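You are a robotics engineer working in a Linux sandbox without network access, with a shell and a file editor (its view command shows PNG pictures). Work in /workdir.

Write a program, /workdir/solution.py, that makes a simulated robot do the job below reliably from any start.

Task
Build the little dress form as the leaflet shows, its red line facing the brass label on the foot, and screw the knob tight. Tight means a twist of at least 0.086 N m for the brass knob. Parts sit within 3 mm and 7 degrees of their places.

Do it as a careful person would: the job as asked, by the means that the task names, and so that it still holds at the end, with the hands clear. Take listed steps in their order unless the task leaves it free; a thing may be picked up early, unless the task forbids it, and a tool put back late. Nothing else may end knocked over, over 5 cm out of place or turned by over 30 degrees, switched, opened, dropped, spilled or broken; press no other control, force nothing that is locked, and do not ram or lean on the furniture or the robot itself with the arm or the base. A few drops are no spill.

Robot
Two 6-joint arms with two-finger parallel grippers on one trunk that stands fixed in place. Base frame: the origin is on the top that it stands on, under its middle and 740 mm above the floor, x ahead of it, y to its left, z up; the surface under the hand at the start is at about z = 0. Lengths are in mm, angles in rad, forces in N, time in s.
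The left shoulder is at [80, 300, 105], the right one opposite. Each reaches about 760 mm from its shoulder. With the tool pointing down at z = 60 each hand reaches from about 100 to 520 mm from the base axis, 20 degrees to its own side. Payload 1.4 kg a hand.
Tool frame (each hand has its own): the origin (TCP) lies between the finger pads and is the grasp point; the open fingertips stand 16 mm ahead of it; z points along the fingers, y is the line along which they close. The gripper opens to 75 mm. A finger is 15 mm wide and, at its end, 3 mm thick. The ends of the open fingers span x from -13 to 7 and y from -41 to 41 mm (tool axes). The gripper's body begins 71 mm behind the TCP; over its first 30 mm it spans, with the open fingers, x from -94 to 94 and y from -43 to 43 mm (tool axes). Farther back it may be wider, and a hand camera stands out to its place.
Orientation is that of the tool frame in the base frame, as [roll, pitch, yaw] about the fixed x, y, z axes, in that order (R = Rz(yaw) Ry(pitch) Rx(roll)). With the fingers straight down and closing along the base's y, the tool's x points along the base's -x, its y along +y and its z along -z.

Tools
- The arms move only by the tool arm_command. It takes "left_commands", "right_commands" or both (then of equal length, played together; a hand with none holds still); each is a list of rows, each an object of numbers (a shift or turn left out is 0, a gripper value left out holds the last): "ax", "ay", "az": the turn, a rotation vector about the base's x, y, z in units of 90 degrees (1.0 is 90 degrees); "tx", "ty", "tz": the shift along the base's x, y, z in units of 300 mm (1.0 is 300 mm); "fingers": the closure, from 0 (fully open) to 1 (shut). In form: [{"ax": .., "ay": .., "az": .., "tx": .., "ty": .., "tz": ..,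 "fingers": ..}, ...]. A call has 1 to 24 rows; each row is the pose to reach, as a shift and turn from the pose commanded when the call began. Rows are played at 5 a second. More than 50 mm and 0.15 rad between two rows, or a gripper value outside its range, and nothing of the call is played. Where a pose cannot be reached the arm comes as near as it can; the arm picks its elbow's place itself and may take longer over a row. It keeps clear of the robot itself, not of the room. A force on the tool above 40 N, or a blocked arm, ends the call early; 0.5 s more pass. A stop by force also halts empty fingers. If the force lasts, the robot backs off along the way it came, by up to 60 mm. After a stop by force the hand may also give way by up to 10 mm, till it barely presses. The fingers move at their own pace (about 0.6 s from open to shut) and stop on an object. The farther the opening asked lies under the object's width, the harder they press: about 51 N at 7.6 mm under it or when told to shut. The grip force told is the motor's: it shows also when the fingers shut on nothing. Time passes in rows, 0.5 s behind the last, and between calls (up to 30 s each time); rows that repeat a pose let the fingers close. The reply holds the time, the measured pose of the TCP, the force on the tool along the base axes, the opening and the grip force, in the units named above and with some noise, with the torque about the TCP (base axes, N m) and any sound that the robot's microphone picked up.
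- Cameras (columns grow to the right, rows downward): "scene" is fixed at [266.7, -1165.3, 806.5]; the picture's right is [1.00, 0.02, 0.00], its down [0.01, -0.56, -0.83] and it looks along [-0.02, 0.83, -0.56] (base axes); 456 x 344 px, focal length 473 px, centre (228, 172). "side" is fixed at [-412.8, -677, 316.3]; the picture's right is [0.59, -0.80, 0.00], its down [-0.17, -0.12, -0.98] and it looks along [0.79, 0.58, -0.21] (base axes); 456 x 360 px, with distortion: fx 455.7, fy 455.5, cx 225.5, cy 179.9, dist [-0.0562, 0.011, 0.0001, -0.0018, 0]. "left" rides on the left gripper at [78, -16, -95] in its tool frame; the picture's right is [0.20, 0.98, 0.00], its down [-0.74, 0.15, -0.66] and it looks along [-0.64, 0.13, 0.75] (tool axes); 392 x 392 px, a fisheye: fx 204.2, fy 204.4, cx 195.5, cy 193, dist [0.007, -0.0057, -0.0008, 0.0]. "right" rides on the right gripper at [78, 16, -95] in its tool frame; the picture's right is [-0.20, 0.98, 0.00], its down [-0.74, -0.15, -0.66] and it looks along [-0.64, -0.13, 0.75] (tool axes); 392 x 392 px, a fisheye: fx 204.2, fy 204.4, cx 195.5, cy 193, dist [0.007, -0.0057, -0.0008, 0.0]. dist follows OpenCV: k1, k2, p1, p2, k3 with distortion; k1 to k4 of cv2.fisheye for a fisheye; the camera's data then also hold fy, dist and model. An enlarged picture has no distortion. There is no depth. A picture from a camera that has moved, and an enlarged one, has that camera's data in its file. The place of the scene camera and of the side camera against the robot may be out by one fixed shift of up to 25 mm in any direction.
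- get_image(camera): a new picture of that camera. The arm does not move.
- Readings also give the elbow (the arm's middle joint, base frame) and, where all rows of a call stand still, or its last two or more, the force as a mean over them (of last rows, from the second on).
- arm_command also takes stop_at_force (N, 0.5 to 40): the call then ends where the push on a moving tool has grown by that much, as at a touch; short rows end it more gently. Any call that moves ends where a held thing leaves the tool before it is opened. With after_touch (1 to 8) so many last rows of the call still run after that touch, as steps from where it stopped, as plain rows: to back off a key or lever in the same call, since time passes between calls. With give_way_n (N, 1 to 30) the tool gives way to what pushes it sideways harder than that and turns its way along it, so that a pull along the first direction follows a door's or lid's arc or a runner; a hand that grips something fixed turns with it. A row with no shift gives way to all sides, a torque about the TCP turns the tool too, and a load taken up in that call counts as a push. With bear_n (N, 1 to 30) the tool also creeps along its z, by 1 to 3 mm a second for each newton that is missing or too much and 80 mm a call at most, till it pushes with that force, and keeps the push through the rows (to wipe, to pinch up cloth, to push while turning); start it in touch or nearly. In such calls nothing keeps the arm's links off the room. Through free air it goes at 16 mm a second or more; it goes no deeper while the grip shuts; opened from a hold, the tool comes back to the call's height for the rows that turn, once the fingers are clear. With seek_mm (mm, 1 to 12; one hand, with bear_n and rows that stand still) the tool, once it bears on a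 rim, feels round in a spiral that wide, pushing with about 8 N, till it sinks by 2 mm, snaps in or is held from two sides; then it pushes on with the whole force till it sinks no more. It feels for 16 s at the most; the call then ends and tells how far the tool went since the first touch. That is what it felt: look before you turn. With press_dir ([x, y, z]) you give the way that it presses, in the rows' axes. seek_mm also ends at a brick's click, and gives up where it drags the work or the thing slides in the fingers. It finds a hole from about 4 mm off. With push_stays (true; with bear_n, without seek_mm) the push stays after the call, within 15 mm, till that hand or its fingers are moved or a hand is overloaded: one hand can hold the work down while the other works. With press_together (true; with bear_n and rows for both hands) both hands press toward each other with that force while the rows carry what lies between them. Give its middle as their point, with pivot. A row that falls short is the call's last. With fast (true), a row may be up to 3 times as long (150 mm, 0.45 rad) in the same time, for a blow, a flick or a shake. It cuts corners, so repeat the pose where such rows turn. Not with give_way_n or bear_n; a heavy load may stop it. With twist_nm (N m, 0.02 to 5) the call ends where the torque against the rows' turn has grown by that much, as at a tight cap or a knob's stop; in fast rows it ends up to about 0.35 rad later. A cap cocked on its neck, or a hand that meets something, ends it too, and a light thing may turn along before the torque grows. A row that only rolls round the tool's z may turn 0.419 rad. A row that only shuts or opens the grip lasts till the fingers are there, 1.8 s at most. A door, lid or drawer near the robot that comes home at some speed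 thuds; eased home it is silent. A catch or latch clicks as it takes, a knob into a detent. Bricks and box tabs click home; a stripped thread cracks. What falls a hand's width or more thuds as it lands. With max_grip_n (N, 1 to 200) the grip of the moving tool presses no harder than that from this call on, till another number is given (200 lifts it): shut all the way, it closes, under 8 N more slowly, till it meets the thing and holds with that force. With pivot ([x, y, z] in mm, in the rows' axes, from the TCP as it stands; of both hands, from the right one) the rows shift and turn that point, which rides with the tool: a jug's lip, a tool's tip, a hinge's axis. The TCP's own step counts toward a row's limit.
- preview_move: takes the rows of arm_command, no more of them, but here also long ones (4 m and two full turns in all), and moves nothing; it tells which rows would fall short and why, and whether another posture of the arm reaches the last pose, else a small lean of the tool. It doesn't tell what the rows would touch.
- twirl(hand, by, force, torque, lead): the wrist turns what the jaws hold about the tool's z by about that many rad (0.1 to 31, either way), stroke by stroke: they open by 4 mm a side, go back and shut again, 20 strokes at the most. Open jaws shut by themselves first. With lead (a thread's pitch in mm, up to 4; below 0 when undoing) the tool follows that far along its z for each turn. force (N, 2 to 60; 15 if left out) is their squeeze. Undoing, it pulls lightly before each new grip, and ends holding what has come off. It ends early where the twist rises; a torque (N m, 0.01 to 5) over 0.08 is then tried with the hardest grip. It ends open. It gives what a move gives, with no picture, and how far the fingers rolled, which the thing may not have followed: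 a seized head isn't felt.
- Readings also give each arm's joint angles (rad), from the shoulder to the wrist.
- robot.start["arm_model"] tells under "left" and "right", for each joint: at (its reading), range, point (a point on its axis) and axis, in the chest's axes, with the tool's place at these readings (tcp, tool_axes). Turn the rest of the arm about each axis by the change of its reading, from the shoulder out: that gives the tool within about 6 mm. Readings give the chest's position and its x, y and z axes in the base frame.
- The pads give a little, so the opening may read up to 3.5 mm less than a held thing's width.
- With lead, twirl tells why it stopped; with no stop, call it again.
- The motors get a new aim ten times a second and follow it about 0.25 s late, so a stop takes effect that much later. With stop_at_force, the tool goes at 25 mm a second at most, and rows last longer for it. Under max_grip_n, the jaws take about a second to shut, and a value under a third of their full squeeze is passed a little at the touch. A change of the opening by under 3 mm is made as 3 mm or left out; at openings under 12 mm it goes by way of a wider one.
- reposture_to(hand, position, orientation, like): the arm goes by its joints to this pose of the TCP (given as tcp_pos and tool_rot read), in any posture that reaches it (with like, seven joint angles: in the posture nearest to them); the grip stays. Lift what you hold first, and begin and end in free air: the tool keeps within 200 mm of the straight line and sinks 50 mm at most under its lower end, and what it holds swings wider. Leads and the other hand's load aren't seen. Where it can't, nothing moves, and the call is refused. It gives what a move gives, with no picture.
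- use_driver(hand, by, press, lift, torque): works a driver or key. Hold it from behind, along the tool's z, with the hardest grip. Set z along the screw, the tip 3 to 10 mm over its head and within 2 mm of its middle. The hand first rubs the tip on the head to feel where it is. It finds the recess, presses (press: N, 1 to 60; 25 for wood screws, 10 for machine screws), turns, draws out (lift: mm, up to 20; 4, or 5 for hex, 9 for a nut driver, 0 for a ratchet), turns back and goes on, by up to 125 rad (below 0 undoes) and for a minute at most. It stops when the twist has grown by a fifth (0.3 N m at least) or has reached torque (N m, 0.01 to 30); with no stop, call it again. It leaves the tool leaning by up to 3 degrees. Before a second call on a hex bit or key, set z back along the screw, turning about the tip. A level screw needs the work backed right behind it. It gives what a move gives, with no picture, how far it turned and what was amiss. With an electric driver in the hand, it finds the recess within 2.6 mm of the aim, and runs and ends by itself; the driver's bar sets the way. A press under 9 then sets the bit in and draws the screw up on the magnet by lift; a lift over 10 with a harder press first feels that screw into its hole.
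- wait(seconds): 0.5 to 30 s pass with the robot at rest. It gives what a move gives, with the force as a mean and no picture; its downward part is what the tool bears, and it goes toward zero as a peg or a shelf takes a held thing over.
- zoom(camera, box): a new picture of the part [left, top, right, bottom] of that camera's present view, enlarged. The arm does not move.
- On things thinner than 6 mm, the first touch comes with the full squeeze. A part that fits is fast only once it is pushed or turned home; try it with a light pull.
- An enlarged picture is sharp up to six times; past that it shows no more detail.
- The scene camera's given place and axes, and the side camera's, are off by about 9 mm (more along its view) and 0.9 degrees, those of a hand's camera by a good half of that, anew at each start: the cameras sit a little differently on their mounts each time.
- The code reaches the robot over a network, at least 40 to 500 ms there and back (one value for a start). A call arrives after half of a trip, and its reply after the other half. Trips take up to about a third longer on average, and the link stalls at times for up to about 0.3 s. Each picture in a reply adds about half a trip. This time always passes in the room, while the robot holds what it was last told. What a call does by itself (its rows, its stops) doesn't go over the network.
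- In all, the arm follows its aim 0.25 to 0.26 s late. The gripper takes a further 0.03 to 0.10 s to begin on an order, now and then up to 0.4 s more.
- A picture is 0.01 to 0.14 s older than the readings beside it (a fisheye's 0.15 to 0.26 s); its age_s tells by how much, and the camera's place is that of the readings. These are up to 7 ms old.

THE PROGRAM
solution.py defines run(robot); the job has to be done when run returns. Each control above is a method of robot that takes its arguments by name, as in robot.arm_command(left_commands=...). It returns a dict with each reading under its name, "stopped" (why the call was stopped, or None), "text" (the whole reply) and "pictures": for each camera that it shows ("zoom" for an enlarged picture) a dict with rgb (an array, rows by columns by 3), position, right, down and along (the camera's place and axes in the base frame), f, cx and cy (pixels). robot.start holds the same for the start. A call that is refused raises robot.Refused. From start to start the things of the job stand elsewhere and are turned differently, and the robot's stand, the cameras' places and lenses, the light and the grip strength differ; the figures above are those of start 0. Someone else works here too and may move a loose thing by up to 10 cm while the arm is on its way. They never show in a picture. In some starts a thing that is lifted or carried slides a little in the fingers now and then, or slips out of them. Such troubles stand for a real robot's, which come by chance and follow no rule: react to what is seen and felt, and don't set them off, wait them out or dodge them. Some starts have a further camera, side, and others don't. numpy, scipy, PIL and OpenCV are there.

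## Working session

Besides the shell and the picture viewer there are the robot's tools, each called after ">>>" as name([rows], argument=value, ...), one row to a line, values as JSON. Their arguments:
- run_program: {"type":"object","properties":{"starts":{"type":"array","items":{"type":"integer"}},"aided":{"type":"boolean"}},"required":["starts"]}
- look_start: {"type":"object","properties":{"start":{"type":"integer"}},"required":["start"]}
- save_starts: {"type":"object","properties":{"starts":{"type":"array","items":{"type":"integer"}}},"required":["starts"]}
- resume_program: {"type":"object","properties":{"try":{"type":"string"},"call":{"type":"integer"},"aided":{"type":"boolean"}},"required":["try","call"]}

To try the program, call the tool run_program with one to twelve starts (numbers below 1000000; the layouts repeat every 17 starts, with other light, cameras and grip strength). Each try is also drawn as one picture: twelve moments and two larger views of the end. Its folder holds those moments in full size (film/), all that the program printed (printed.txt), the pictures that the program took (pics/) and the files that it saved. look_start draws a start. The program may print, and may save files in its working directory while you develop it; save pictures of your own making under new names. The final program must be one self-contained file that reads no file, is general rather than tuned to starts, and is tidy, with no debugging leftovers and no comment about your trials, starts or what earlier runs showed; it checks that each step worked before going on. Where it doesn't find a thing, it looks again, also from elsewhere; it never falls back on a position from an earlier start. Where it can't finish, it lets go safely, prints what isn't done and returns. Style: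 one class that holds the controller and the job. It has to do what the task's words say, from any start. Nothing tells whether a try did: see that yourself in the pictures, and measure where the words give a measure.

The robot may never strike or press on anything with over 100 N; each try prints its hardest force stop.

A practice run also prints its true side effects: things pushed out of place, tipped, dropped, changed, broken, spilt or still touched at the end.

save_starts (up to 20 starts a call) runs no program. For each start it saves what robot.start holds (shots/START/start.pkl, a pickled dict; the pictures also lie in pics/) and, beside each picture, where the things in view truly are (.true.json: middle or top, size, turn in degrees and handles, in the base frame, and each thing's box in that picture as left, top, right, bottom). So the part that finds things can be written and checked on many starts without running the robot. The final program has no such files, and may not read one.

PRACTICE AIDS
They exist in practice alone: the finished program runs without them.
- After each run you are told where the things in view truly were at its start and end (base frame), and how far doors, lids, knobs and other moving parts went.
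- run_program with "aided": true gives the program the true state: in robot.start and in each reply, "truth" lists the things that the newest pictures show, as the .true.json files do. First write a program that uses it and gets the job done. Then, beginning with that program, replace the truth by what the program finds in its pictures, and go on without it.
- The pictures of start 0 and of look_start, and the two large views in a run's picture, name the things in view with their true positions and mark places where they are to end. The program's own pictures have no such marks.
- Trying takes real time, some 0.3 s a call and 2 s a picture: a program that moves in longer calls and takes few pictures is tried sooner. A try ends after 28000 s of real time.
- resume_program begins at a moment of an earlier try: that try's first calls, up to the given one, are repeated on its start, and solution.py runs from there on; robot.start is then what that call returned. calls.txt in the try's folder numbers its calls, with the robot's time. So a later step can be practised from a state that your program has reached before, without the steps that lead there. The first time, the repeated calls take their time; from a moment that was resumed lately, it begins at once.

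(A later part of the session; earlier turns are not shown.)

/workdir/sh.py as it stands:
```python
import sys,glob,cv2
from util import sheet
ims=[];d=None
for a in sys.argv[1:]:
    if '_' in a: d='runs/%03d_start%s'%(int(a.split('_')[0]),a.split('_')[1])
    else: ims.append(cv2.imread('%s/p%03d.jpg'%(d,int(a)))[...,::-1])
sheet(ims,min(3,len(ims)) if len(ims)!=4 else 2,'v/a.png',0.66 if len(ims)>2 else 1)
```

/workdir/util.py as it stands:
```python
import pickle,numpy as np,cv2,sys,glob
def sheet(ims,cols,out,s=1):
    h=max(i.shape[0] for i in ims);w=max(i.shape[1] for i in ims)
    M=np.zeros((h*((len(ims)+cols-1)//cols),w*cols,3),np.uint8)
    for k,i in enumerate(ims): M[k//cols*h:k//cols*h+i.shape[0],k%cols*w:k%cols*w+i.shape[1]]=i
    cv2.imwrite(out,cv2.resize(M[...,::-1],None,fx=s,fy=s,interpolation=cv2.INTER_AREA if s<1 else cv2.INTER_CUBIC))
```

>>> run_program(starts=[1,2,3,4,6,7,10,12], aided=true)

```text
start 1: the program crashed; ended at 1256 s after 736 calls; force stops 0; side effects: none; picture: runs/035_start1/film.png
truly, at the start (base frame, mm): iron foot middle [261.0, 35.0, 42.0], turned -140.0 degrees; felt ring middle [528.0, 95.0, 9.0], turned -1.0 degrees; turned sleeve middle [250.0, 184.0, 18.0], turned -48.0 degrees; oval plate middle [228.0, -146.0, 11.0], turned -134.0 degrees; seat section middle [381.0, 430.0, 18.0], turned -6.0 degrees; hip section middle [471.0, -51.0, 19.0], turned 40.0 degrees; waist section middle [434.0, 177.0, 18.0], turned -107.0 degrees; midriff section middle [152.0, -297.0, 18.0], turned 78.0 degrees; bust section middle [328.0, 192.0, 20.0], turned 77.0 degrees; shoulder section middle [419.0, 68.0, 36.0], turned 152.0 degrees; neck section middle [242.0, 334.0, 9.0], turned 20.0 degrees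; neck disc middle [392.0, 361.0, 5.0], turned -14.0 degrees; brass knob middle [381.0, -77.0, 11.0], turned 53.0 degrees; leaflet middle [633.0, 379.0, 133.0], turned -85.0 degrees; figure card middle [649.0, -138.0, 120.0], turned -99.0 degrees
truly, at the end (base frame, mm): iron foot middle [261.0, 35.0, 42.0], turned -140.0 degrees; felt ring middle [262.0, 36.0, 29.0], turned -29.0 degrees; turned sleeve middle [262.0, 35.0, 56.0], turned -71.0 degrees; oval plate middle [262.0, 36.0, 85.0], turned -141.0 degrees; seat section middle [263.0, 34.0, 104.0], turned -141.0 degrees; hip section middle [263.0, 34.0, 131.0], turned -140.0 degrees; waist section middle [262.0, 35.0, 158.0], turned -140.0 degrees; midriff section middle [262.0, 37.0, 184.0], turned -141.0 degrees; bust section middle [261.0, 38.0, 212.0], turned -141.0 degrees; shoulder section middle [261.0, 37.0, 258.0], turned -141.0 degrees; neck section middle [114.0, 71.0, 13.0], turned 22.0 degrees; neck disc middle [392.0, 361.0, 5.0], turned -14.0 degrees; brass knob middle [381.0, -77.0, 11.0], turned 53.0 degrees; figure card middle [649.0, -138.0, 120.0], turned -99.0 degrees
Traceback (most recent call last):
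  File "solution.py", line 1852, in run
    try: step()
         ~~~~^^
  File "solution.py", line 1657, in build
    self.add(name)
    ~~~~~~~~^^^^^^
  File "solution.py", line 1648, in add
    elif self.put_on(name):
         ~~~~~~~~~~~^^^^^^
  File "solution.py", line 1809, in g
    r=f(s,*a,**k)
  File "solution.py", line 1531, in put_on
    return self.seated(name, hands)
           ~~~~~~~~~~~^^^^^^^^^^^^^
  File "solution.py", line 1791, in seated
    s.say('before',s.rel(name));r=super().seated(name,hands);s.say('seated',r,s.rel(name));return r
                                                                              ~~~~~^^^^^^
  File "solution.py", line 1787, in rel
    return (step_of(inverse(s.seat(name)[0])@s.part(name)[0]@at(yaw=0 if name not in ROUND+('plate',) else -np.round(yaw_of(inverse(s.seat(name)[0])@s.part(name)[0])/(15*DEG))*15*DEG))*[1,1,1,57.3,57.3,57.3])
                                             ~~~~~~^^^^^^
  File "solution.py", line 561, in part
    return self.poses[name], own
           ~~~~~~~~~~^^^^^^
KeyError: 'neck'

start 2: the program ran to its end; ended at 1783 s after 1008 calls; force stops 0; side effects: none; picture: runs/035_start2/film.png
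truly, at the start (base frame, mm): iron foot middle [324.0, 233.0, 42.0], turned -167.0 degrees; felt ring middle [382.0, 5.0, 9.0], turned 169.0 degrees; turned sleeve middle [426.0, 113.0, 18.0], turned 175.0 degrees; oval plate middle [180.0, -22.0, 11.0], turned -76.0 degrees; seat section middle [360.0, 421.0, 18.0], turned -158.0 degrees; hip section middle [422.0, -152.0, 19.0], turned -18.0 degrees; waist section middle [462.0, 279.0, 18.0], turned -83.0 degrees; midriff section middle [270.0, -158.0, 18.0], turned -13.0 degrees; bust section middle [237.0, 367.0, 20.0], turned -4.0 degrees; shoulder section middle [256.0, -251.0, 36.0], turned -14.0 degrees; neck section middle [211.0, 87.0, 9.0], turned -103.0 degrees; neck disc middle [198.0, 214.0, 5.0], turned 35.0 degrees; brass knob middle [481.0, 144.0, 11.0], turned -117.0 degrees; figure card middle [595.0, -188.0, 120.0], turned -93.0 degrees; leaflet middle [643.0, 451.0, 133.0], turned -92.0 degrees
truly, at the end (base frame, mm): iron foot middle [324.0, 233.0, 42.0], turned -167.0 degrees; felt ring middle [324.0, 233.0, 29.0], turned -165.0 degrees; turned sleeve middle [324.0, 232.0, 56.0], turned 180.0 degrees; oval plate middle [324.0, 233.0, 85.0], turned 13.0 degrees; seat section middle [324.0, 231.0, 104.0], turned -168.0 degrees; hip section middle [324.0, 231.0, 131.0], turned -170.0 degrees; waist section middle [324.0, 232.0, 158.0], turned -168.0 degrees; midriff section middle [324.0, 234.0, 184.0], turned -167.0 degrees; bust section middle [324.0, 236.0, 212.0], turned -167.0 degrees; shoulder section middle [324.0, 235.0, 258.0], turned -167.0 degrees; neck section middle [324.0, 234.0, 262.0], turned -41.0 degrees; neck disc middle [325.0, 233.0, 276.0], turned 60.0 degrees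; brass knob middle [324.0, 233.0, 295.0], turned 155.0 degrees

start 3: the program ran to its end; ended at 812 s after 581 calls; force stops 0; side effects: none; picture: runs/035_start3/film.png
truly, at the start (base frame, mm): iron foot middle [221.0, 195.0, 42.0], turned -150.0 degrees; felt ring middle [489.0, 79.0, 9.0], turned -88.0 degrees; turned sleeve middle [468.0, 207.0, 18.0], turned 9.0 degrees; oval plate middle [223.0, 24.0, 11.0], turned 8.0 degrees; seat section middle [257.0, 469.0, 18.0], turned 86.0 degrees; hip section middle [421.0, -103.0, 19.0], turned -77.0 degrees; waist section middle [398.0, 93.0, 18.0], turned -102.0 degrees; midriff section middle [161.0, -173.0, 18.0], turned -85.0 degrees; bust section middle [379.0, 211.0, 20.0], turned -117.0 degrees; shoulder section middle [280.0, -279.0, 36.0], turned 5.0 degrees; neck section middle [552.0, 155.0, 9.0], turned 63.0 degrees; neck disc middle [305.0, 336.0, 5.0], turned -30.0 degrees; brass knob middle [308.0, 18.0, 11.0], turned 32.0 degrees; leaflet middle [665.0, 429.0, 133.0], turned -90.0 degrees; figure card middle [652.0, -71.0, 120.0], turned -96.0 degrees
truly, at the end (base frame, mm): iron foot middle [221.0, 195.0, 42.0], turned -150.0 degrees; felt ring middle [221.0, 196.0, 29.0], turned -68.0 degrees; turned sleeve middle [222.0, 196.0, 56.0], turned 5.0 degrees; oval plate middle [222.0, 195.0, 85.0], turned 29.0 degrees; seat section middle [223.0, 193.0, 104.0], turned -151.0 degrees; hip section middle [421.0, -103.0, 19.0], turned -77.0 degrees; waist section middle [398.0, 93.0, 18.0], turned -102.0 degrees; midriff section middle [161.0, -173.0, 18.0], turned -85.0 degrees; bust section middle [379.0, 211.0, 20.0], turned -117.0 degrees; shoulder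 section middle [280.0, -279.0, 36.0], turned 5.0 degrees; neck section middle [552.0, 155.0, 9.0], turned 63.0 degrees; neck disc middle [305.0, 336.0, 5.0], turned -30.0 degrees; brass knob middle [308.0, 18.0, 11.0], turned 32.0 degrees
NOT DONE not found: seat, disc

start 4: the program crashed; ended at 243 s after 180 calls; force stops 0; side effects: none; picture: runs/035_start4/film.png
truly, at the start (base frame, mm): iron foot middle [407.0, 90.0, 42.0], turned 19.0 degrees; felt ring middle [147.0, 117.0, 9.0], turned -154.0 degrees; turned sleeve middle [151.0, 285.0, 18.0], turned 150.0 degrees; oval plate middle [277.0, -310.0, 11.0], turned -59.0 degrees; seat section middle [306.0, 466.0, 18.0], turned -7.0 degrees; hip section middle [422.0, -250.0, 19.0], turned 178.0 degrees; waist section middle [314.0, 335.0, 18.0], turned 41.0 degrees; midriff section middle [267.0, -198.0, 18.0], turned 110.0 degrees; bust section middle [255.0, 191.0, 20.0], turned -88.0 degrees; shoulder section middle [281.0, -68.0, 36.0], turned -16.0 degrees; neck section middle [236.0, 18.0, 9.0], turned 104.0 degrees; neck disc middle [121.0, 450.0, 5.0], turned 112.0 degrees; brass knob middle [181.0, -111.0, 11.0], turned -153.0 degrees; leaflet middle [613.0, 392.0, 133.0], turned -88.0 degrees; figure card middle [625.0, -128.0, 120.0], turned -90.0 degrees
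truly, at the end (base frame, mm): iron foot middle [407.0, 90.0, 42.0], turned 19.0 degrees; felt ring middle [486.0, 99.0, 25.0], turned 96.0 degrees; turned sleeve middle [151.0, 285.0, 18.0], turned 150.0 degrees; oval plate middle [277.0, -310.0, 11.0], turned -59.0 degrees; seat section middle [306.0, 466.0, 18.0], turned -7.0 degrees; hip section middle [422.0, -250.0, 19.0], turned 178.0 degrees; waist section middle [314.0, 335.0, 18.0], turned 41.0 degrees; midriff section middle [267.0, -198.0, 18.0], turned 110.0 degrees; bust section middle [255.0, 191.0, 20.0], turned -88.0 degrees; shoulder section middle [281.0, -68.0, 36.0], turned -16.0 degrees; neck section middle [236.0, 18.0, 9.0], turned 104.0 degrees; neck disc middle [121.0, 450.0, 5.0], turned 112.0 degrees; brass knob middle [181.0, -111.0, 11.0], turned -153.0 degrees; leaflet middle [613.0, 392.0, 133.0], turned -88.0 degrees; figure card middle [625.0, -128.0, 120.0], turned -90.0 degrees
Traceback (most recent call last):
  File "solution.py", line 1852, in run
    try: step()
         ~~~~^^
  File "solution.py", line 1657, in build
    self.add(name)
    ~~~~~~~~^^^^^^
  File "solution.py", line 1648, in add
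    elif self.put_on(name):
         ~~~~~~~~~~~^^^^^^
  File "solution.py", line 1809, in g
    r=f(s,*a,**k)
  File "solution.py", line 1531, in put_on
    return self.seated(name, hands)
           ~~~~~~~~~~~^^^^^^^^^^^^^
  File "solution.py", line 1791, in seated
    s.say('before',s.rel(name));r=super().seated(name,hands);s.say('seated',r,s.rel(name));return r
                                                                              ~~~~~^^^^^^
  File "solution.py", line 1787, in rel
    return (step_of(inverse(s.seat(name)[0])@s.part(name)[0]@at(yaw=0 if name not in ROUND+('plate',) else -np.round(yaw_of(inverse(s.seat(name)[0])@s.part(name)[0])/(15*DEG))*15*DEG))*[1,1,1,57.3,57.3,57.3])
                                             ~~~~~~^^^^^^
  File "solution.py", line 561, in part
    return self.poses[name], own
           ~~~~~~~~~~^^^^^^
KeyError: 'ring'

start 6: the program ran to its end; ended at 1915 s after 1021 calls; force stops 0; side effects: none; picture: runs/035_start6/film.png
truly, at the start (base frame, mm): iron foot middle [185.0, 157.0, 42.0], turned -109.0 degrees; felt ring middle [450.0, -308.0, 9.0], turned 133.0 degrees; turned sleeve middle [338.0, 217.0, 18.0], turned -93.0 degrees; oval plate middle [404.0, 91.0, 11.0], turned 40.0 degrees; seat section middle [486.0, 369.0, 18.0], turned 82.0 degrees; hip section middle [411.0, -23.0, 19.0], turned 135.0 degrees; waist section middle [564.0, 42.0, 18.0], turned 160.0 degrees; midriff section middle [333.0, -195.0, 18.0], turned 159.0 degrees; bust section middle [415.0, 519.0, 20.0], turned -153.0 degrees; shoulder section middle [166.0, -152.0, 36.0], turned -78.0 degrees; neck section middle [314.0, 66.0, 9.0], turned -23.0 degrees; neck disc middle [206.0, 315.0, 5.0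], turned 23.0 degrees; brass knob middle [385.0, 236.0, 11.0], turned 5.0 degrees; leaflet middle [661.0, 441.0, 133.0], turned -90.0 degrees; figure card middle [668.0, -138.0, 120.0], turned -93.0 degrees
truly, at the end (base frame, mm): iron foot middle [185.0, 157.0, 42.0], turned -109.0 degrees; felt ring middle [185.0, 158.0, 29.0], turned -150.0 degrees; turned sleeve middle [186.0, 157.0, 56.0], turned -94.0 degrees; oval plate middle [186.0, 157.0, 85.0], turned 69.0 degrees; seat section middle [188.0, 156.0, 104.0], turned -110.0 degrees; hip section middle [188.0, 156.0, 131.0], turned -112.0 degrees; waist section middle [187.0, 156.0, 158.0], turned -111.0 degrees; midriff section middle [185.0, 157.0, 184.0], turned -110.0 degrees; bust section middle [184.0, 158.0, 212.0], turned -110.0 degrees; shoulder section middle [185.0, 158.0, 258.0], turned -109.0 degrees; neck section middle [187.0, 157.0, 262.0], turned 17.0 degrees; neck disc middle [187.0, 157.0, 276.0], turned 32.0 degrees; brass knob middle [187.0, 157.0, 295.0], turned -140.0 degrees

start 7: the program ran to its end; ended at 1748 s after 980 calls; force stops 0; side effects: none; picture: runs/035_start7/film.png
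truly, at the start (base frame, mm): iron foot middle [379.0, 25.0, 42.0], turned 87.0 degrees; felt ring middle [518.0, 48.0, 9.0], turned -86.0 degrees; turned sleeve middle [196.0, 271.0, 18.0], turned 68.0 degrees; oval plate middle [227.0, -35.0, 11.0], turned 61.0 degrees; seat section middle [502.0, 158.0, 18.0], turned 81.0 degrees; hip section middle [451.0, -325.0, 19.0], turned 23.0 degrees; waist section middle [236.0, 106.0, 18.0], turned -147.0 degrees; midriff section middle [81.0, -141.0, 18.0], turned -165.0 degrees; bust section middle [336.0, 485.0, 20.0], turned -116.0 degrees; shoulder section middle [357.0, -220.0, 36.0], turned -91.0 degrees; neck section middle [428.0, 244.0, 9.0], turned -142.0 degrees; neck disc middle [364.0, 206.0, 5.0], turned -179.0 degrees; brass knob middle [460.0, -110.0, 11.0], turned -17.0 degrees; leaflet middle [654.0, 346.0, 133.0], turned -91.0 degrees; figure card middle [640.0, -158.0, 120.0], turned -88.0 degrees
truly, at the end (base frame, mm): iron foot middle [379.0, 25.0, 42.0], turned 87.0 degrees; felt ring middle [378.0, 25.0, 29.0], turned -90.0 degrees; turned sleeve middle [379.0, 24.0, 56.0], turned 31.0 degrees; oval plate middle [379.0, 24.0, 85.0], turned 86.0 degrees; seat section middle [377.0, 24.0, 104.0], turned 84.0 degrees; hip section middle [377.0, 24.0, 131.0], turned 82.0 degrees; waist section middle [378.0, 24.0, 158.0], turned 85.0 degrees; midriff section middle [380.0, 23.0, 184.0], turned 85.0 degrees; bust section middle [382.0, 23.0, 212.0], turned 85.0 degrees; shoulder section middle [381.0, 23.0, 258.0], turned 86.0 degrees; neck section middle [379.0, 23.0, 262.0], turned -161.0 degrees; neck disc middle [379.0, 22.0, 276.0], turned 136.0 degrees; brass knob middle [379.0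, 23.0, 295.0], turned 104.0 degrees

start 10: the program ran to its end; ended at 1710 s after 1044 calls; force stops 0; side effects: none; picture: runs/035_start10/film.png
truly, at the start (base frame, mm): iron foot middle [134.0, 128.0, 42.0], turned -157.0 degrees; felt ring middle [330.0, -180.0, 9.0], turned -92.0 degrees; turned sleeve middle [267.0, 74.0, 18.0], turned -105.0 degrees; oval plate middle [372.0, -41.0, 11.0], turned -35.0 degrees; seat section middle [244.0, 582.0, 18.0], turned -34.0 degrees; hip section middle [438.0, -158.0, 19.0], turned -77.0 degrees; waist section middle [273.0, 269.0, 18.0], turned -77.0 degrees; midriff section middle [342.0, 110.0, 18.0], turned 116.0 degrees; bust section middle [421.0, 450.0, 20.0], turned 180.0 degrees; shoulder section middle [182.0, -29.0, 36.0], turned -55.0 degrees; neck section middle [424.0, 114.0, 9.0], turned -75.0 degrees; neck disc middle [160.0, 255.0, 5.0], turned -74.0 degrees; brass knob middle [482.0, 83.0, 11.0], turned -145.0 degrees; leaflet middle [609.0, 470.0, 133.0], turned -90.0 degrees; figure card middle [620.0, -58.0, 120.0], turned -90.0 degrees
truly, at the end (base frame, mm): iron foot middle [134.0, 128.0, 42.0], turned -158.0 degrees; felt ring middle [134.0, 128.0, 29.0], turned -3.0 degrees; turned sleeve middle [134.0, 127.0, 56.0], turned -103.0 degrees; oval plate middle [134.0, 127.0, 85.0], turned 21.0 degrees; seat section middle [135.0, 125.0, 104.0], turned -158.0 degrees; hip section middle [135.0, 125.0, 131.0], turned -160.0 degrees; waist section middle [135.0, 126.0, 158.0], turned -159.0 degrees; midriff section middle [134.0, 127.0, 184.0], turned -159.0 degrees; bust section middle [134.0, 129.0, 212.0], turned -159.0 degrees; shoulder section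 middle [134.0, 128.0, 258.0], turned -157.0 degrees; neck section middle [135.0, 127.0, 262.0], turned -111.0 degrees; neck disc middle [135.0, 126.0, 276.0], turned -100.0 degrees; brass knob middle [135.0, 126.0, 295.0], turned -96.0 degrees

start 12: the program ran to its end; ended at 1301 s after 978 calls; force stops 0; side effects: form knob is still touched; picture: runs/035_start12/film.png
truly, at the start (base frame, mm): iron foot middle [184.0, -38.0, 42.0], turned 40.0 degrees; felt ring middle [399.0, -31.0, 9.0], turned 1.0 degrees; turned sleeve middle [241.0, 135.0, 18.0], turned 38.0 degrees; oval plate middle [31.0, -118.0, 11.0], turned 101.0 degrees; seat section middle [241.0, 423.0, 18.0], turned -95.0 degrees; hip section middle [177.0, -370.0, 19.0], turned 145.0 degrees; waist section middle [340.0, 207.0, 18.0], turned -132.0 degrees; midriff section middle [362.0, -274.0, 18.0], turned 52.0 degrees; bust section middle [335.0, 328.0, 20.0], turned -118.0 degrees; shoulder section middle [204.0, -184.0, 36.0], turned 9.0 degrees; neck section middle [105.0, 144.0, 9.0], turned -83.0 degrees; neck disc middle [334.0, 96.0, 5.0], turned 69.0 degrees; brass knob middle [386.0, -115.0, 11.0], turned 68.0 degrees; leaflet middle [559.0, 320.0, 133.0], turned -90.0 degrees; figure card middle [567.0, -195.0, 120.0], turned -92.0 degrees
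truly, at the end (base frame, mm): iron foot middle [184.0, -38.0, 42.0], turned 40.0 degrees; felt ring middle [184.0, -39.0, 29.0], turned -23.0 degrees; turned sleeve middle [184.0, -39.0, 56.0], turned 27.0 degrees; oval plate middle [252.0, -54.0, 23.0], turned 81.0 degrees; seat section middle [296.0, -48.0, 29.0], turned 98.0 degrees; hip section middle [326.0, -43.0, 28.0], turned 99.0 degrees; waist section middle [355.0, -39.0, 23.0], turned 97.0 degrees; midriff section middle [398.0, -59.0, 23.0], turned 69.0 degrees; bust section middle [447.0, -46.0, 19.0], turned 97.0 degrees; shoulder section middle [518.0, -20.0, 17.0], turned 89.0 degrees; neck section middle [522.0, -20.0, 17.0], turned -83.0 degrees; neck disc middle [536.0, -20.0, 15.0], turned 95.0 degrees; brass knob middle [172.0, -48.0, 325.0], turned 92.0 degrees
NOT DONE the knob does not go on
NOT DONE there is no place to set the knob down
```

```bash
cd /workdir; ./lg 35 12 | sed -n '/plan knob/,$p' | head -70
```

```text
   886 plan knob #671 [ 392.59 -102.61   10.81] left tilt 132 w 22 score 0.62 [330. 270.]
   886 pick knob #671
   893  move FAILED left
   898  arrive left [-0.28 -0.42 -7.1 ]
   905  gap 21.1 27.5
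   906 set_down knob #684
   906  move FAILED left
   921 plan knob #693 [330.  270.   10.8] left tilt 78 w 22 score 0.97 False
   921 pick knob #693
   926  arrive left [-0.31 -0.81  8.63]
   926  move FAILED left
   926  move FAILED left
   937  gap 20.8 29.5
   938 put_on knob #707
   938  move FAILED left
   938  move FAILED left
   947  arrive left [  1.17  -1.53 -10.15]
   951  watch True [ 0.55 -3.24 25.47 -1.63 -0.14  1.63] F [0.3, 0.2, 0.9]
   956  press (2, 2)  6.4 [ 0.08 -0.44 12.06  0.79 -0.34 -0.07] F [1.1, -1.3, 1.0]
   956  watch True [ 0.08 -0.43 12.45  0.83 -0.49  0.53] F [1.1, -1.3, 1.0]
   958  press (3, 2)  1.0 [-0.42 -1.07 11.66 -0.5   0.1   0.48] F [0.1, 0.0, 2.8]
   959  glide True [-1.21 -1.87 11.41 -1.57  0.88  0.05] F [-0.8, 0.1, 1.7]
   961  glide True [-1.35 -3.36 11.83 -1.71  0.99  2.26] F [-0.3, 0.7, -0.1]
   964  glide True [-1.19 -2.08 11.33 -1.89  0.98 -2.2 ] F [0.4, 0.1, 1.7]
   967  glide True [-1.96 -4.52 11.73 -1.72  1.12  3.72] F [0.1, 0.8, -0.2]
   971  glide True [-0.79 -2.88 11.68 -1.99  0.83 -3.91] F [-0.1, 0.1, 1.0]
   971  lower FAILED knob
   974  watch True [-1.67 -5.37 13.   -2.03  1.46 -5.08] F [-0.2, 0.3, -0.6]
   984  press (2, 2)  6.1 [-0.15  0.04 14.45  0.16  0.05  0.14] F [-0.6, -1.3, 1.4]
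   984  watch True [ 0.85 -0.02 14.2   0.25  0.55  0.25] F [-0.6, -1.3, 1.4]
   986  press (2, 2)  4.9 [ 0.31  0.52 14.7   0.33 -0.04  0.  ] F [-0.5, -1.8, 0.6]
   989  watch True [ 0.86  1.   19.86  0.26  0.34  0.04] F [0.3, -1.5, 2.1]
   992  press (2, 2)  6.0 [ 0.3   0.22 13.59  0.29  0.06  0.02] F [-0.2, -1.1, 1.2]
   992  watch True [ 0.44  0.28 13.62  0.23  0.16 -0.06] F [-0.2, -1.1, 1.2]
   994  press (3, 2)  2.4 [-0.13 -1.07 11.36 -0.66  0.68 -0.01] F [-0.4, -0.8, 1.1]
   995  glide True [-0.3  -1.91 10.8  -1.29  0.77  0.05] F [0.4, 0.2, 2.8]
   997  glide True [-0.74 -3.41 11.42 -1.29  0.73  2.54] F [0.2, 1.2, 0.5]
  1000  glide True [-0.15 -0.51 11.53 -1.39  0.8  -2.34] F [0.3, -1.2, 1.6]
  1003  glide True [-1.46 -3.26 11.79 -1.6   0.98  4.1 ] F [0.8, 1.6, -0.7]
  1007  glide True [-0.44 -2.61 11.6  -1.38  0.94 -3.79] F [-0.2, -0.6, 1.5]
  1007  lower FAILED knob
  1009  watch True [ 0.38 -3.22 11.25 -0.58  1.13 -4.2 ] F [-0.2, 0.2, -0.4]
  1013  press (2, 2)  4.9 [-0.14 -0.29 12.38  0.11  0.07 -0.13] F [-0.5, -1.4, 1.3]
  1013  watch True [ 0.84 -0.14 11.8   0.15  0.64 -0.8 ] F [-0.5, -1.4, 1.3]
  1019  press (2, 2)  5.2 [ 0.51 -0.42 14.47  0.16  0.07  0.23] F [0.5, -1.1, 0.8]
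  1023  press (2, 2)  4.2 [-0.09 -0.03 15.27  0.17 -0.05  0.07] F [0.3, -1.2, 1.4]
  1023  watch True [ 0.58  0.23 14.99  0.27  0.67 -0.52] F [0.3, -1.2, 1.4]
  1025  press (3, 2)  3.5 [ 0.31 -0.24 11.59 -0.5   1.1  -0.44] F [-1.3, -0.9, 1.4]
  1026  glide True [-0.56 -1.74 11.56 -1.29  0.87  0.1 ] F [-0.2, 0.4, 2.2]
  1028  glide True [-0.51 -1.65 11.5  -1.37  0.79  2.65] F [-0.2, 1.1, -0.4]
  1031  glide True [ 0.43 -0.67 11.22 -1.42  0.83 -2.41] F [0.2, -0.2, 1.9]
  1034  glide True [-0.68 -1.94 11.89 -1.51  1.07  4.1 ] F [0.2, 0.8, -0.2]
  1038  glide True [-0.36 -1.14 11.18 -1.32  0.87 -3.67] F [0.0, -0.6, 2.3]
  1038  lower FAILED knob
  1040  watch True [-1.21 -1.89 11.14 -0.86  3.02 -5.45] F [-0.2, 0.4, -0.5]
  1046  press (2, 2)  5.3 [ 0.69 -0.2  14.11  0.09  0.15  0.3 ] F [0.7, -1.5, 1.5]
  1049  press (2, 2)  5.9 [ 0.43  0.24 13.77 -0.01 -0.04  0.15] F [-0.7, -1.6, -0.1]
  1049  watch True [ 0.52  0.23 13.28 -0.03  0.28  0.23] F [-0.7, -1.6, -0.1]
  1051  press (3, 2)  2.8 [ 0.4  -0.81 10.68 -0.88  0.88  0.44] F [-0.2, -1.3, 1.2]
  1052  glide True [-0.24 -1.07 10.97 -0.95  0.79 -0.15] F [-0.9, 0.9, 0.7]
  1054  glide True [-0.46 -4.11 11.56 -1.2   1.13  2.78] F [-0.2, 1.2, -0.7]
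  1057  glide True [-0.03 -1.79 10.68 -1.31  1.08 -2.36] F [0.3, -0.3, 1.1]
  1060  glide True [-0.69 -5.18 11.5  -1.51  1.46  4.29] F [0.1, 2.0, -1.6]
  1064  glide True [-0.33 -1.91 10.44 -1.48  0.82 -3.8 ] F [-0.6, -1.8, 1.4]
  1064  lower FAILED knob
  1067 put_on FAILED knob
  1067 set_down knob #797
  1067  move FAILED left
  1067  move FAILED left
  1072  SOUND heard: thud
```

```bash
cd /workdir && ./lg 35 4 | tail -42; echo; ./lg 35 3 | sed -n '/plan hip/,$p' | head -30
```

```text
    99 plan ring #75 [169.83  55.76   0.01] right tilt 33 w 54 score 0.99 False
    99 pick ring #75
   122  STOPPED stopped in row 3 (right hand): the held thing left the tool; the commanded pose is now the measured one
   123  gap 48.2 2.5
   124 put_on ring #90
   136  arrive left [-0.53  0.39 -7.73]
   136  watch True [-0.72  3.28 80.89 -0.21  0.81 -1.57] F [1.5, 2.4, 1.4]
   141  press (2, 2)  3.8 [-0.82 -0.25 68.17  0.06 -0.03 -0.07] F [2.9, 2.3, 1.2]
   150  press (2, 2)  2.6 [-0.48  0.35 69.02  0.1  -0.27 -0.14] F [2.2, 2.0, 0.2]
   153  press (2, 2)  5.0 [-0.49  0.36 65.48  0.27 -0.17  0.03] F [2.4, 1.7, 0.5]
   156  press (2, 2)  4.7 [-0.53 -0.06 68.45  0.14 -0.22 -0.  ] F [2.4, 2.0, 1.2]
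   156  watch True [ 0.73 -0.23 68.1   0.1  -0.09  0.22] F [2.4, 2.0, 1.2]
   160  press (2, 2)  2.6 [-0.72  0.17 68.1  -0.17 -0.07 -0.02] F [2.6, 2.2, 1.0]
   162  press (2, 2)  3.0 [-0.25  0.68 64.89  0.02 -0.16 -0.07] F [2.2, 1.7, 0.8]
   165  press (2, 2)  5.7 [-1.05  0.27 62.99 -0.05 -0.04 -0.11] F [0.7, 1.6, 1.8]
   170  press (2, 2)  5.9 [-0.97 -0.14 65.52 -0.04  0.03 -0.06] F [2.0, 1.5, 0.8]
   177  press (2, 2)  6.8 [-0.59  0.12 66.51 -0.   -0.09  0.08] F [2.0, 1.7, 1.1]
   177  watch True [ 0.52  0.   66.61 -0.02  0.01  0.26] F [2.0, 1.7, 1.1]
   179  press (3, 2)  5.3 [-0.07 -0.2  61.32 -0.03  0.03  0.26] F [1.4, 0.0, 3.9]
   180  glide True [ 0.14 -0.32 60.95 -0.03 -0.12  0.16] F [1.4, 1.0, 4.6]
   182  glide True [-0.35  0.46 60.52 -0.17 -0.24  2.22] F [-0.3, -0.9, -0.5]
   185  glide True [-0.28  0.11 61.01  0.14 -0.13 -2.46] F [-1.2, -1.7, -0.3]
   188  glide True [-0.64  0.76 60.55 -0.26 -0.35  3.67] F [-1.5, -1.7, 0.4]
   192  glide True [-0.3   0.52 60.82  0.34 -0.03 -3.72] F [-1.1, -3.2, -0.6]
   192  lower FAILED ring
   195  watch True [-0.51  0.43 64.34  0.16 -0.11 -3.98] F [-0.2, 0.2, 0.4]
   208  press (2, 2)  5.0 [-0.84  0.26 65.83 -0.1  -0.03 -0.11] F [1.7, 1.8, 0.7]
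   209  watch True [ 0.42  1.06 71.74 -0.01 -0.49 -0.12] F [1.9, 1.8, 1.1]
   221  press (2, 2)  3.5 [ 0.23 -0.19 65.67  0.17  0.15  0.08] F [0.7, 1.0, 0.7]
   221  watch True [ 0.78  0.5  65.54  0.23 -0.13 -0.22] F [0.7, 1.0, 0.7]
   225  press (2, 2)  3.2 [ 0.69  0.35 65.12  0.01 -0.09 -0.14] F [1.2, 0.8, 1.3]
   225  watch True [ 0.94  0.59 64.99  0.11 -0.24 -0.41] F [1.2, 0.8, 1.3]
   229  press (2, 2)  4.9 [-0.16 -0.46 63.89 -0.28  0.02  0.01] F [1.4, 1.6, 1.7]
   229  watch True [ 0.34  0.02 64.19 -0.19 -0.22 -0.24] F [1.4, 1.6, 1.7]
   231  press (3, 2)  3.6 [ 4.35  2.36 60.67  0.4  -1.09 -0.17] F [1.7, 1.7, 2.0]
   233  glide True [ 5.38  2.82 59.42  1.08 -1.04  0.06] F [0.9, 2.4, 2.0]
   234  press (6, 3)  1.9 [ 7.32  3.78 57.04  1.3  -1.46  0.18] F [1.5, 2.1, 2.7]
   236  press (6, 3)  0.4 [ 7.78  4.19 56.55  1.55 -1.8   0.16] F [2.6, 3.4, 3.0]
   238  OUT OF REACH
   242  before [ 7.78  4.19 56.55  1.55 -1.8   0.16]
   242  TRUE ring  [407.67  89.81  20.09] ([486.0, 99.0, 25.0], 96.0, 'tilt', 90)
   242  lose ring #180
```

```bash
cd /workdir && ./lg 35 3 | tail -32; echo;  ./lg 35 1 | tail -28; echo; ./lg 35 12 | tail -12
```

```text
   631 TRUE bust  [376.   219.71  -0.07] ([379.0, 211.0, 20.0], -117.0, 'tilt', 0)
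   631 lose bust #451
   631 TRUE waist  [391.78 101.92  -0.03] ([398.0, 93.0, 18.0], -102.0, 'tilt', 0)
   631 lose waist #452
   637 arrive left [ 9.88 -0.66 -6.22]
   681 TRUE waist  [392.41 101.71   0.02] ([398.0, 93.0, 18.0], -102.0, 'tilt', 0)
   681 lose waist #482
   681 TRUE knob  [314.93  32.66  10.78] ([308.0, 18.0, 11.0], 32.0, 'tilt', 90)
   681 lose knob #483
   686 TRUE bust  [376.01 219.76  -0.02] ([379.0, 211.0, 20.0], -117.0, 'tilt', 0)
   686 lose bust #488
   686 TRUE midriff  [ 157.6  -166.76   -0.04] ([161.0, -173.0, 18.0], -85.0, 'tilt', 0)
   686 lose midriff #489
   693 move FAILED left
   705 arrive left [ 2.14  5.48 -7.88]
   728 arrive left [-7.78 -7.81 -0.63]
   728 TRUE knob  [309.33  43.4   10.79] ([308.0, 18.0, 11.0], 32.0, 'tilt', 90)
   728 lose knob #515
   736 move FAILED left
   752 move FAILED left
   759 move FAILED left
   764 arrive left [-5.88 -5.57  1.31]
   782 TRUE bust  [376.39 219.27  -0.06] ([379.0, 211.0, 20.0], -117.0, 'tilt', 0)
   782 lose bust #551
   782 TRUE waist  [391.88 101.57  -0.02] ([398.0, 93.0, 18.0], -102.0, 'tilt', 0)
   782 lose waist #552
   782 TRUE knob  [314.37  32.13  10.81] ([308.0, 18.0, 11.0], 32.0, 'tilt', 90)
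   782 lose knob #553
   782 TRUE disc  [298.16 345.57  -0.02] ([305.0, 336.0, 5.0], -30.0, 'tilt', 0)
   782 lose disc #554
   802 NOT DONE not found: seat, disc
   812 end #581 cpu 66

  1181  press (2, 2)  5.6 [-1.37 -0.56 41.64 -0.39  0.19  0.3 ] F [0.6, -1.7, 2.1]
  1187  press (2, 2)  4.8 [-0.48 -0.67 43.35 -0.19  0.12  0.01] F [1.5, -1.5, 1.7]
  1190  press (2, 2)  5.0 [-0.08 -0.87 42.75 -0.24  0.03 -0.15] F [0.8, -1.0, 1.7]
  1194  press (2, 2)  4.8 [-1.21 -0.62 43.38 -0.21  0.18  0.4 ] F [-0.2, -1.2, 2.9]
  1197  press (2, 2)  5.1 [ 0.14 -0.56 42.47 -0.2   0.11 -0.  ] F [1.2, -1.3, 1.6]
  1197  watch True [ 1.77 -1.61 43.21 -0.11  0.2   0.  ] F [1.2, -1.3, 1.6]
  1202  press (2, 2)  5.0 [-0.89 -0.83 43.94 -0.21 -0.25  0.23] F [0.3, -1.5, 1.3]
  1202  watch True [-0.48 -1.22 43.18 -0.07 -0.16  0.32] F [0.3, -1.5, 1.3]
  1209  press (2, 2)  5.5 [-0.11 -0.26 44.1  -0.1   0.15 -0.16] F [0.0, -1.1, 3.0]
  1209  watch True [ 0.58 -0.62 44.48  0.11  0.16 -0.12] F [0.0, -1.1, 3.0]
  1212  press (3, 2)  7.0 [-0.07 -0.46 37.55  0.16  0.11 -0.14] F [0.4, -1.3, 1.9]
  1213  glide True [-0.32 -0.34 36.95  0.28  0.14 -0.07] F [0.6, -0.7, 1.7]
  1216  glide True [ 1.15  1.3  38.05 -0.04 -0.24  2.3 ] F [-0.1, 1.4, -1.9]
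  1219  glide True [ 0.14  0.4  37.27  0.32 -0.14 -2.34] F [0.7, -1.5, 2.2]
  1223  glide True [ 0.3   1.26 39.18  0.17  0.03  3.98] F [-1.2, 1.0, -2.0]
  1227  glide True [-0.63 -0.07 36.76  0.29  0.08 -3.74] F [1.6, -0.5, 1.7]
  1227  lower FAILED neck
  1230  watch True [ 0.03 -0.24 50.87  0.88  0.18 -4.63] F [-0.1, -0.8, -0.9]
  1239  press (2, 2)  4.7 [-0.16  0.23 40.15 -0.13  0.02  0.05] F [0.2, -1.1, 2.0]
  1239  watch True [ 0.43 -0.11 40.8  -0.09 -0.02  0.75] F [0.2, -1.1, 2.0]
  1242  press (3, 2)  4.3 [ 0.04  1.67 36.7   0.76 -0.1   0.75] F [-0.7, -0.4, 1.9]
  1244  glide True [ 0.1   1.23 36.46  0.95  0.01  0.03] F [-1.9, 0.4, 1.1]
  1246  press (6, 3)  -0.1 [ 0.9   9.76 36.7   2.92 -0.21 -0.05] F [0.3, -0.2, 5.8]
  1248  OUT OF REACH
  1248  SOUND heard: thud
  1253  before [ 0.9   9.76 36.7   2.92 -0.21 -0.05]
  1253  TRUE neck  [268.66  41.15 254.24] ([114.0, 71.0, 13.0], 22.0, 'tilt', 94)
  1253  lose neck #736

  1277  move FAILED left
  1286  gap 20.8 29.9
  1288 put_on knob #967
  1288  move FAILED left
  1288  move FAILED left
  1300  watch False [-2.95 -0.06 28.84  0.91 -0.89  1.72] F [-0.4, 0.0, 0.9]
  1300  watch False [-3.05 -0.18 28.75  0.85 -1.07  3.12] F [-0.4, 0.0, 0.9]
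  1300  align FAILED knob
  1300 put_on FAILED knob
  1300 NOT DONE the knob does not go on
  1300 NOT DONE there is no place to set the knob down
  1300 end #978 cpu 89
```

```bash
cd /workdir && ./lg 35 3 | sed -n '/plan seat/,$p' | head -60
```

```text
   334 plan seat #268 [251.4  478.58  -0.  ] left tilt 15 w 59 score 0.53 False
   334 pick seat #268
   344  move FAILED left
   344  move FAILED left
   355  gap 56.9 27.1
   357 put_on seat #282
   357  move FAILED left
   357  move FAILED left
   369  TRUE seat held [213.8  203.87 123.75] ([222.0, 195.0, 142.0], -150.0, 'tilt', 1)
   369  lose seat #291
   371  still_held FAILED seat
   371 put_on FAILED seat
   372 arrive right [ 3.42 -4.65 -8.58]
   383 TRUE bust  [376.16 219.45  -0.01] ([379.0, 211.0, 20.0], -117.0, 'tilt', 0)
   383 lose bust #302
   406 TRUE disc  [297.95 345.52  -0.01] ([305.0, 336.0, 5.0], -30.0, 'tilt', 0)
   406 lose disc #319
   411 arrive left [-3.86 -3.    5.14]
   440 TRUE knob  [314.73  32.58  10.78] ([308.0, 18.0, 11.0], 32.0, 'tilt', 90)
   440 lose knob #336
   457 TRUE knob  [312.99  32.33  10.8 ] ([308.0, 18.0, 11.0], 32.0, 'tilt', 90)
   457 lose knob #351
   498 move FAILED left
   498 move FAILED left
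   556 TRUE knob  [314.42  32.85  10.78] ([308.0, 18.0, 11.0], 32.0, 'tilt', 90)
   556 lose knob #403
   579 arrive left [-2.85 -2.31  7.11]
   586 arrive left [ 1.95  6.57 -7.19]
   623 move FAILED left
   623 move FAILED left
   631 TRUE bust  [376.   219.71  -0.07] ([379.0, 211.0, 20.0], -117.0, 'tilt', 0)
   631 lose bust #451
   631 TRUE waist  [391.78 101.92  -0.03] ([398.0, 93.0, 18.0], -102.0, 'tilt', 0)
   631 lose waist #452
   637 arrive left [ 9.88 -0.66 -6.22]
   681 TRUE waist  [392.41 101.71   0.02] ([398.0, 93.0, 18.0], -102.0, 'tilt', 0)
   681 lose waist #482
   681 TRUE knob  [314.93  32.66  10.78] ([308.0, 18.0, 11.0], 32.0, 'tilt', 90)
   681 lose knob #483
   686 TRUE bust  [376.01 219.76  -0.02] ([379.0, 211.0, 20.0], -117.0, 'tilt', 0)
   686 lose bust #488
   686 TRUE midriff  [ 157.6  -166.76   -0.04] ([161.0, -173.0, 18.0], -85.0, 'tilt', 0)
   686 lose midriff #489
   693 move FAILED left
   705 arrive left [ 2.14  5.48 -7.88]
   728 arrive left [-7.78 -7.81 -0.63]
   728 TRUE knob  [309.33  43.4   10.79] ([308.0, 18.0, 11.0], 32.0, 'tilt', 90)
   728 lose knob #515
   736 move FAILED left
   752 move FAILED left
   759 move FAILED left
   764 arrive left [-5.88 -5.57  1.31]
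   782 TRUE bust  [376.39 219.27  -0.06] ([379.0, 211.0, 20.0], -117.0, 'tilt', 0)
   782 lose bust #551
   782 TRUE waist  [391.88 101.57  -0.02] ([398.0, 93.0, 18.0], -102.0, 'tilt', 0)
   782 lose waist #552
   782 TRUE knob  [314.37  32.13  10.81] ([308.0, 18.0, 11.0], 32.0, 'tilt', 90)
   782 lose knob #553
   782 TRUE disc  [298.16 345.57  -0.02] ([305.0, 336.0, 5.0], -30.0, 'tilt', 0)
   782 lose disc #554
```

```bash
cd /workdir && sed -n '/plan seat/,/lose bust/p' runs/035_start3/log.txt | cut -c1-170 | head -50
```

```text
   334 plan seat #268 [251.4  478.58  -0.  ] left tilt 15 w 59 score 0.53 False
   334 pick seat #268
   344  move FAILED left
   344  move FAILED left
        p092 l seat 0.99 disc 0.93
        p093 l seat 0.92
        p094 l seat 0.96
   355  gap 56.9 27.1
       p095 l seat 0.90
   357 put_on seat #282
   357  move FAILED left
   357  move FAILED left
        p096 l foot 0.97 bust 0.80 wais 0.95 hip 0.74 disc 1.00 knob 0.96
        p097 l !seat 0.63
        p098 l !seat 0.64
        p099 l !seat 0.59
   369  TRUE seat held [213.8  203.87 123.75] ([222.0, 195.0, 142.0], -150.0, 'tilt', 1)
   369  lose seat #291
   371  still_held FAILED seat
   371 put_on FAILED seat
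   372 arrive right [ 3.42 -4.65 -8.58]
       p100 l foot 0.91 bust 0.83 wais 0.92 hip 0.89 knob 0.81
       p101 l <seat 57,105 q0.00 f0.0?>
       p102 l foot 0.97 !bust 0.42 wais 0.96 hip 0.86 knob 0.89 disc 0.97
       p103 l !bust 0.53
   383 TRUE bust  [376.16 219.45  -0.01] ([379.0, 211.0, 20.0], -117.0, 'tilt', 0)
   383 lose bust #302
```

```bash
cd /workdir && python sh.py 35_3 95 96 97 99 102 103
```

```text
(no output)
```

View /workdir/v/a.png

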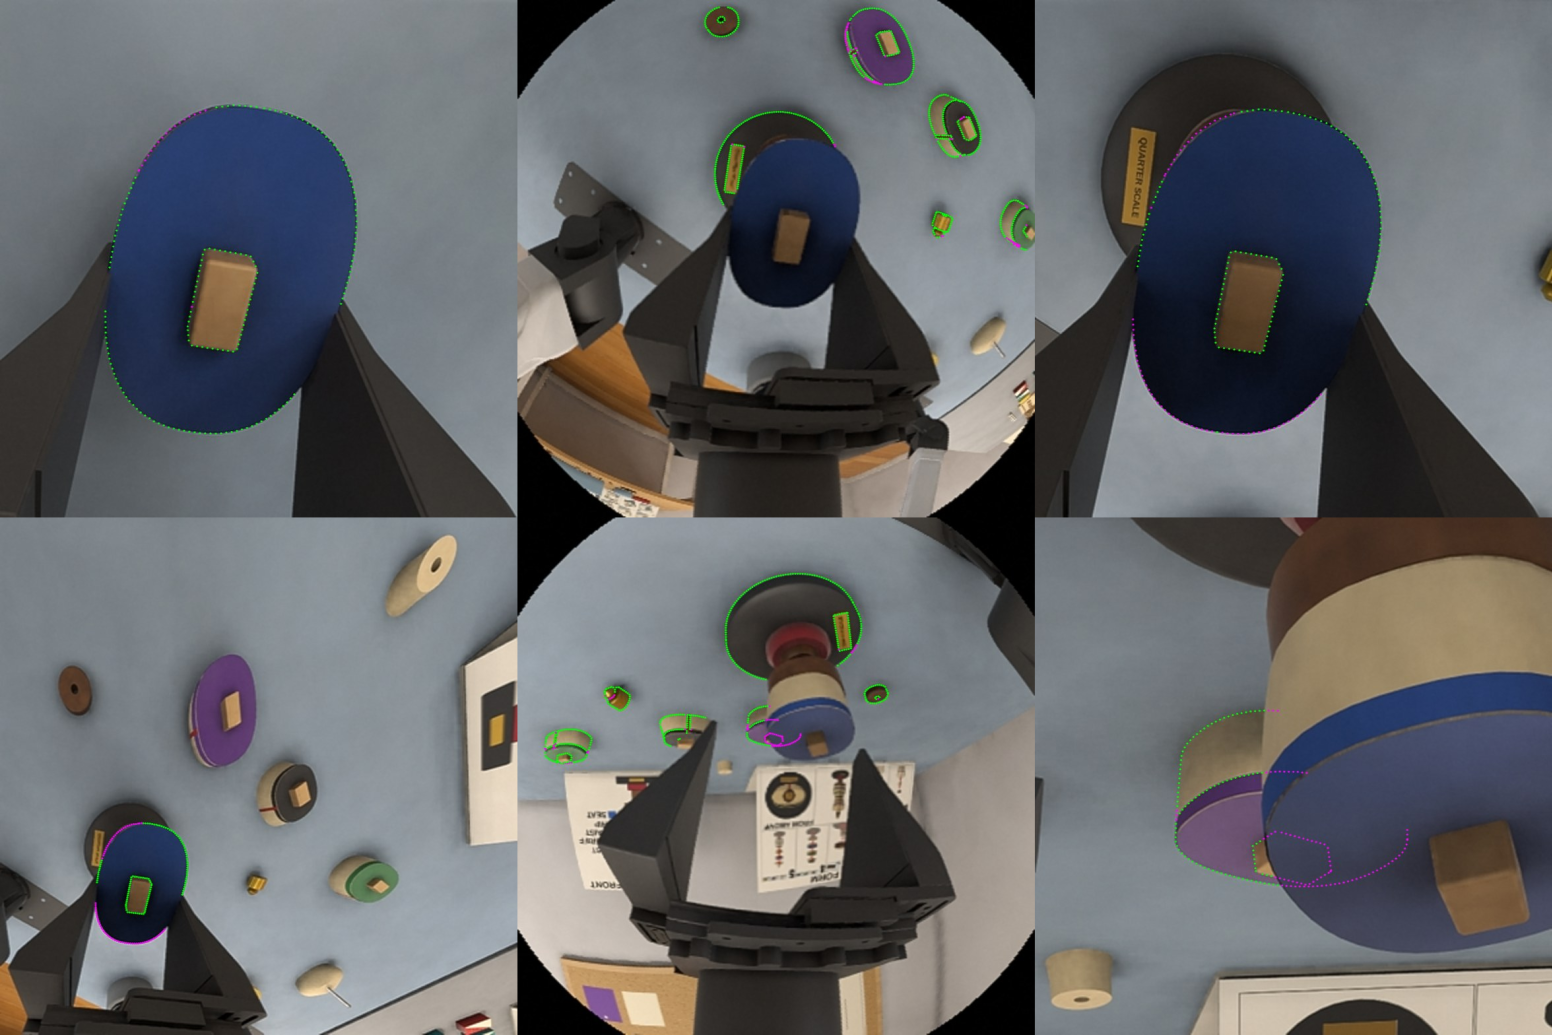

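```bash
cd /workdir && for d in runs/0[12]* runs/035*; do f=$d/log.txt; [ -f $f ] || continue; r=$(sed -n '/pick ring/,/plan sleeve/p' $f | grep -E ' gap |lower FAIL|seated' | awk '{printf "%s %s %s | ", $2,$3,$4}' | cut -c1-110); [ -n "$r" ] && echo "${d#runs/} $(grep -o "set_jaws(hand, [^)]*ring[^)]*)" $d/solution.py | head -1 | cut -c15-70) :: $r"; done
```

```text
021_start2  FELT_GAP if name == 'ring' else 0, 30) :: gap 48.3 1.9 | seated True [ | 
022_start0  FELT_GAP if name == 'ring' else 0, 30) :: gap 47.5 2.3 | seated True [-0.25 | 
022_start2  FELT_GAP if name == 'ring' else 0, 30) :: gap 47.2 2.0 | seated True [-0.28 | 
022_start3  FELT_GAP if name == 'ring' else 0, 30) :: gap 46.4 4.4 | lower FAILED ring | lower FAILED ring | lower FAILED ring | lower FAILED ring | 
022_start7  FELT_GAP if name == 'ring' else 0, 30) :: gap 46.7 4.5 | lower FAILED ring | lower FAILED ring | lower FAILED ring | lower FAILED ring | 
023_start2  FELT_GAP if name == 'ring' else 0, 30) :: gap 48.1 1.1 | seated True [-0.14 | 
023_start3  FELT_GAP if name == 'ring' else 0, 30) :: gap 48.4 2.5 | lower FAILED ring | seated True [-0.29 | 
023_start7  FELT_GAP if name == 'ring' else 0, 30) :: gap 48.4 2.6 | lower FAILED ring | lower FAILED ring | seated True [ | 
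024_start0  FELT_GAP if name == 'ring' else 0, 30) :: gap 48.2 1.2 | seated True [ | 
024_start2  FELT_GAP if name == 'ring' else 0, 30) :: gap 48.1 1.0 | seated True [ | 
024_start4  FELT_GAP if name == 'ring' else 0, 30) :: gap 47.8 3.2 | 
024_start5  FELT_GAP if name == 'ring' else 0, 30) :: gap 47.4 1.4 | seated True [-0.21 | 
035_start1  :: gap 48.4 2.3 | seated True [-0.36 | 
035_start10  :: gap 48.6 1.7 | gap 46.8 4.3 | gap 49.1 1.4 | seated True [ | 
035_start12  :: gap 48.5 1.6 | seated True [ | 
035_start2  :: gap 48.1 1.5 | seated True [ | 
035_start3  :: gap 47.6 2.2 | seated True [-0.37 | 
035_start4  :: gap 48.2 2.5 | lower FAILED ring | 
035_start6  :: gap 48.2 1.7 | seated True [-0.12 | 
035_start7  :: gap 48.7 3.0 | seated True [ | 
```

```bash
cd /workdir && for k in 1 2 6 7 10 12; do echo "== $k"; grep -E ' (plan|put_on|lose|screw|straighten|end) |FAILED (ring|sleeve|plate|seat|hip|waist|midriff|bust|shoulder|neck|disc|knob)|seated|SOUND|STOPPED' runs/035_start$k/log.txt | python -c "
import sys,re
out=[];t0=None
for l in sys.stdin:
    w=l.split()
    if w[1]=='put_on' and w[2]!='FAILED': t0=int(w[0]);out.append('| '+w[2])
    elif w[1]=='seated': out.append('%s%ds'%('' if w[2]=='True' else 'NOTSEATED',int(w[0])-t0))
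    elif w[2]=='FAILED' and w[1]!='put_on': out.append(w[1]+'!')
    elif w[1]=='lose': out.append('lose:'+w[2])
    elif w[1]=='SOUND': out.append(w[-1])
    elif w[1] in('screw','straighten','end'): out.append('| %s@%s'%(w[1],w[0]))
print(' '.join(out))"; done
```

```text
== 1
| ring 50s | sleeve 67s | plate 48s | seat 53s | hip 42s | waist 68s | midriff 57s | bust 46s | shoulder 34s | neck lower! lower! lower! thud lose:neck
== 2
| ring 45s | sleeve 49s | plate 50s | seat 37s lose:hip still_held! set_down! | hip 52s lose:waist pick! | waist 37s thud lose:midriff still_held! set_down! | midriff 37s | bust 47s | shoulder 59s | neck 33s | disc 51s | knob 69s | screw@1208 | straighten@1709 | end@1783
== 6
| ring 45s | sleeve 103s | plate align! | plate 81s | seat 76s | hip 27s | waist 45s | midriff 71s | bust 41s | shoulder 33s | neck 40s | disc 31s | knob 44s | screw@1333 | straighten@1840 | end@1915
== 7
| ring 56s | sleeve 70s | plate 36s | seat 65s | hip 42s | waist 47s | midriff 71s | bust 63s | shoulder 71s | neck 35s lose:disc pick! | disc 36s | knob 33s | screw@1162 | straighten@1642 | end@1748
== 10
| ring thud lose:ring still_held! | ring 47s | sleeve 35s | plate 49s | seat 40s | hip 51s | waist lose:waist still_held! | waist 46s | midriff lower! 145s | bust 28s | shoulder 32s | neck 32s | disc 24s | knob 39s | screw@1154 | straighten@1604 | end@1710
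== 12
| ring 41s | sleeve 24s | plate 47s | seat 59s | hip 56s | waist 33s | midriff 20s | bust 21s | shoulder 33s | neck 33s | disc 60s | knob lower! lower! lower! lower! thud | knob align! | knob align! | knob align! thud lose:knob still_held! set_down! | knob align! | knob align! | end@1300
```

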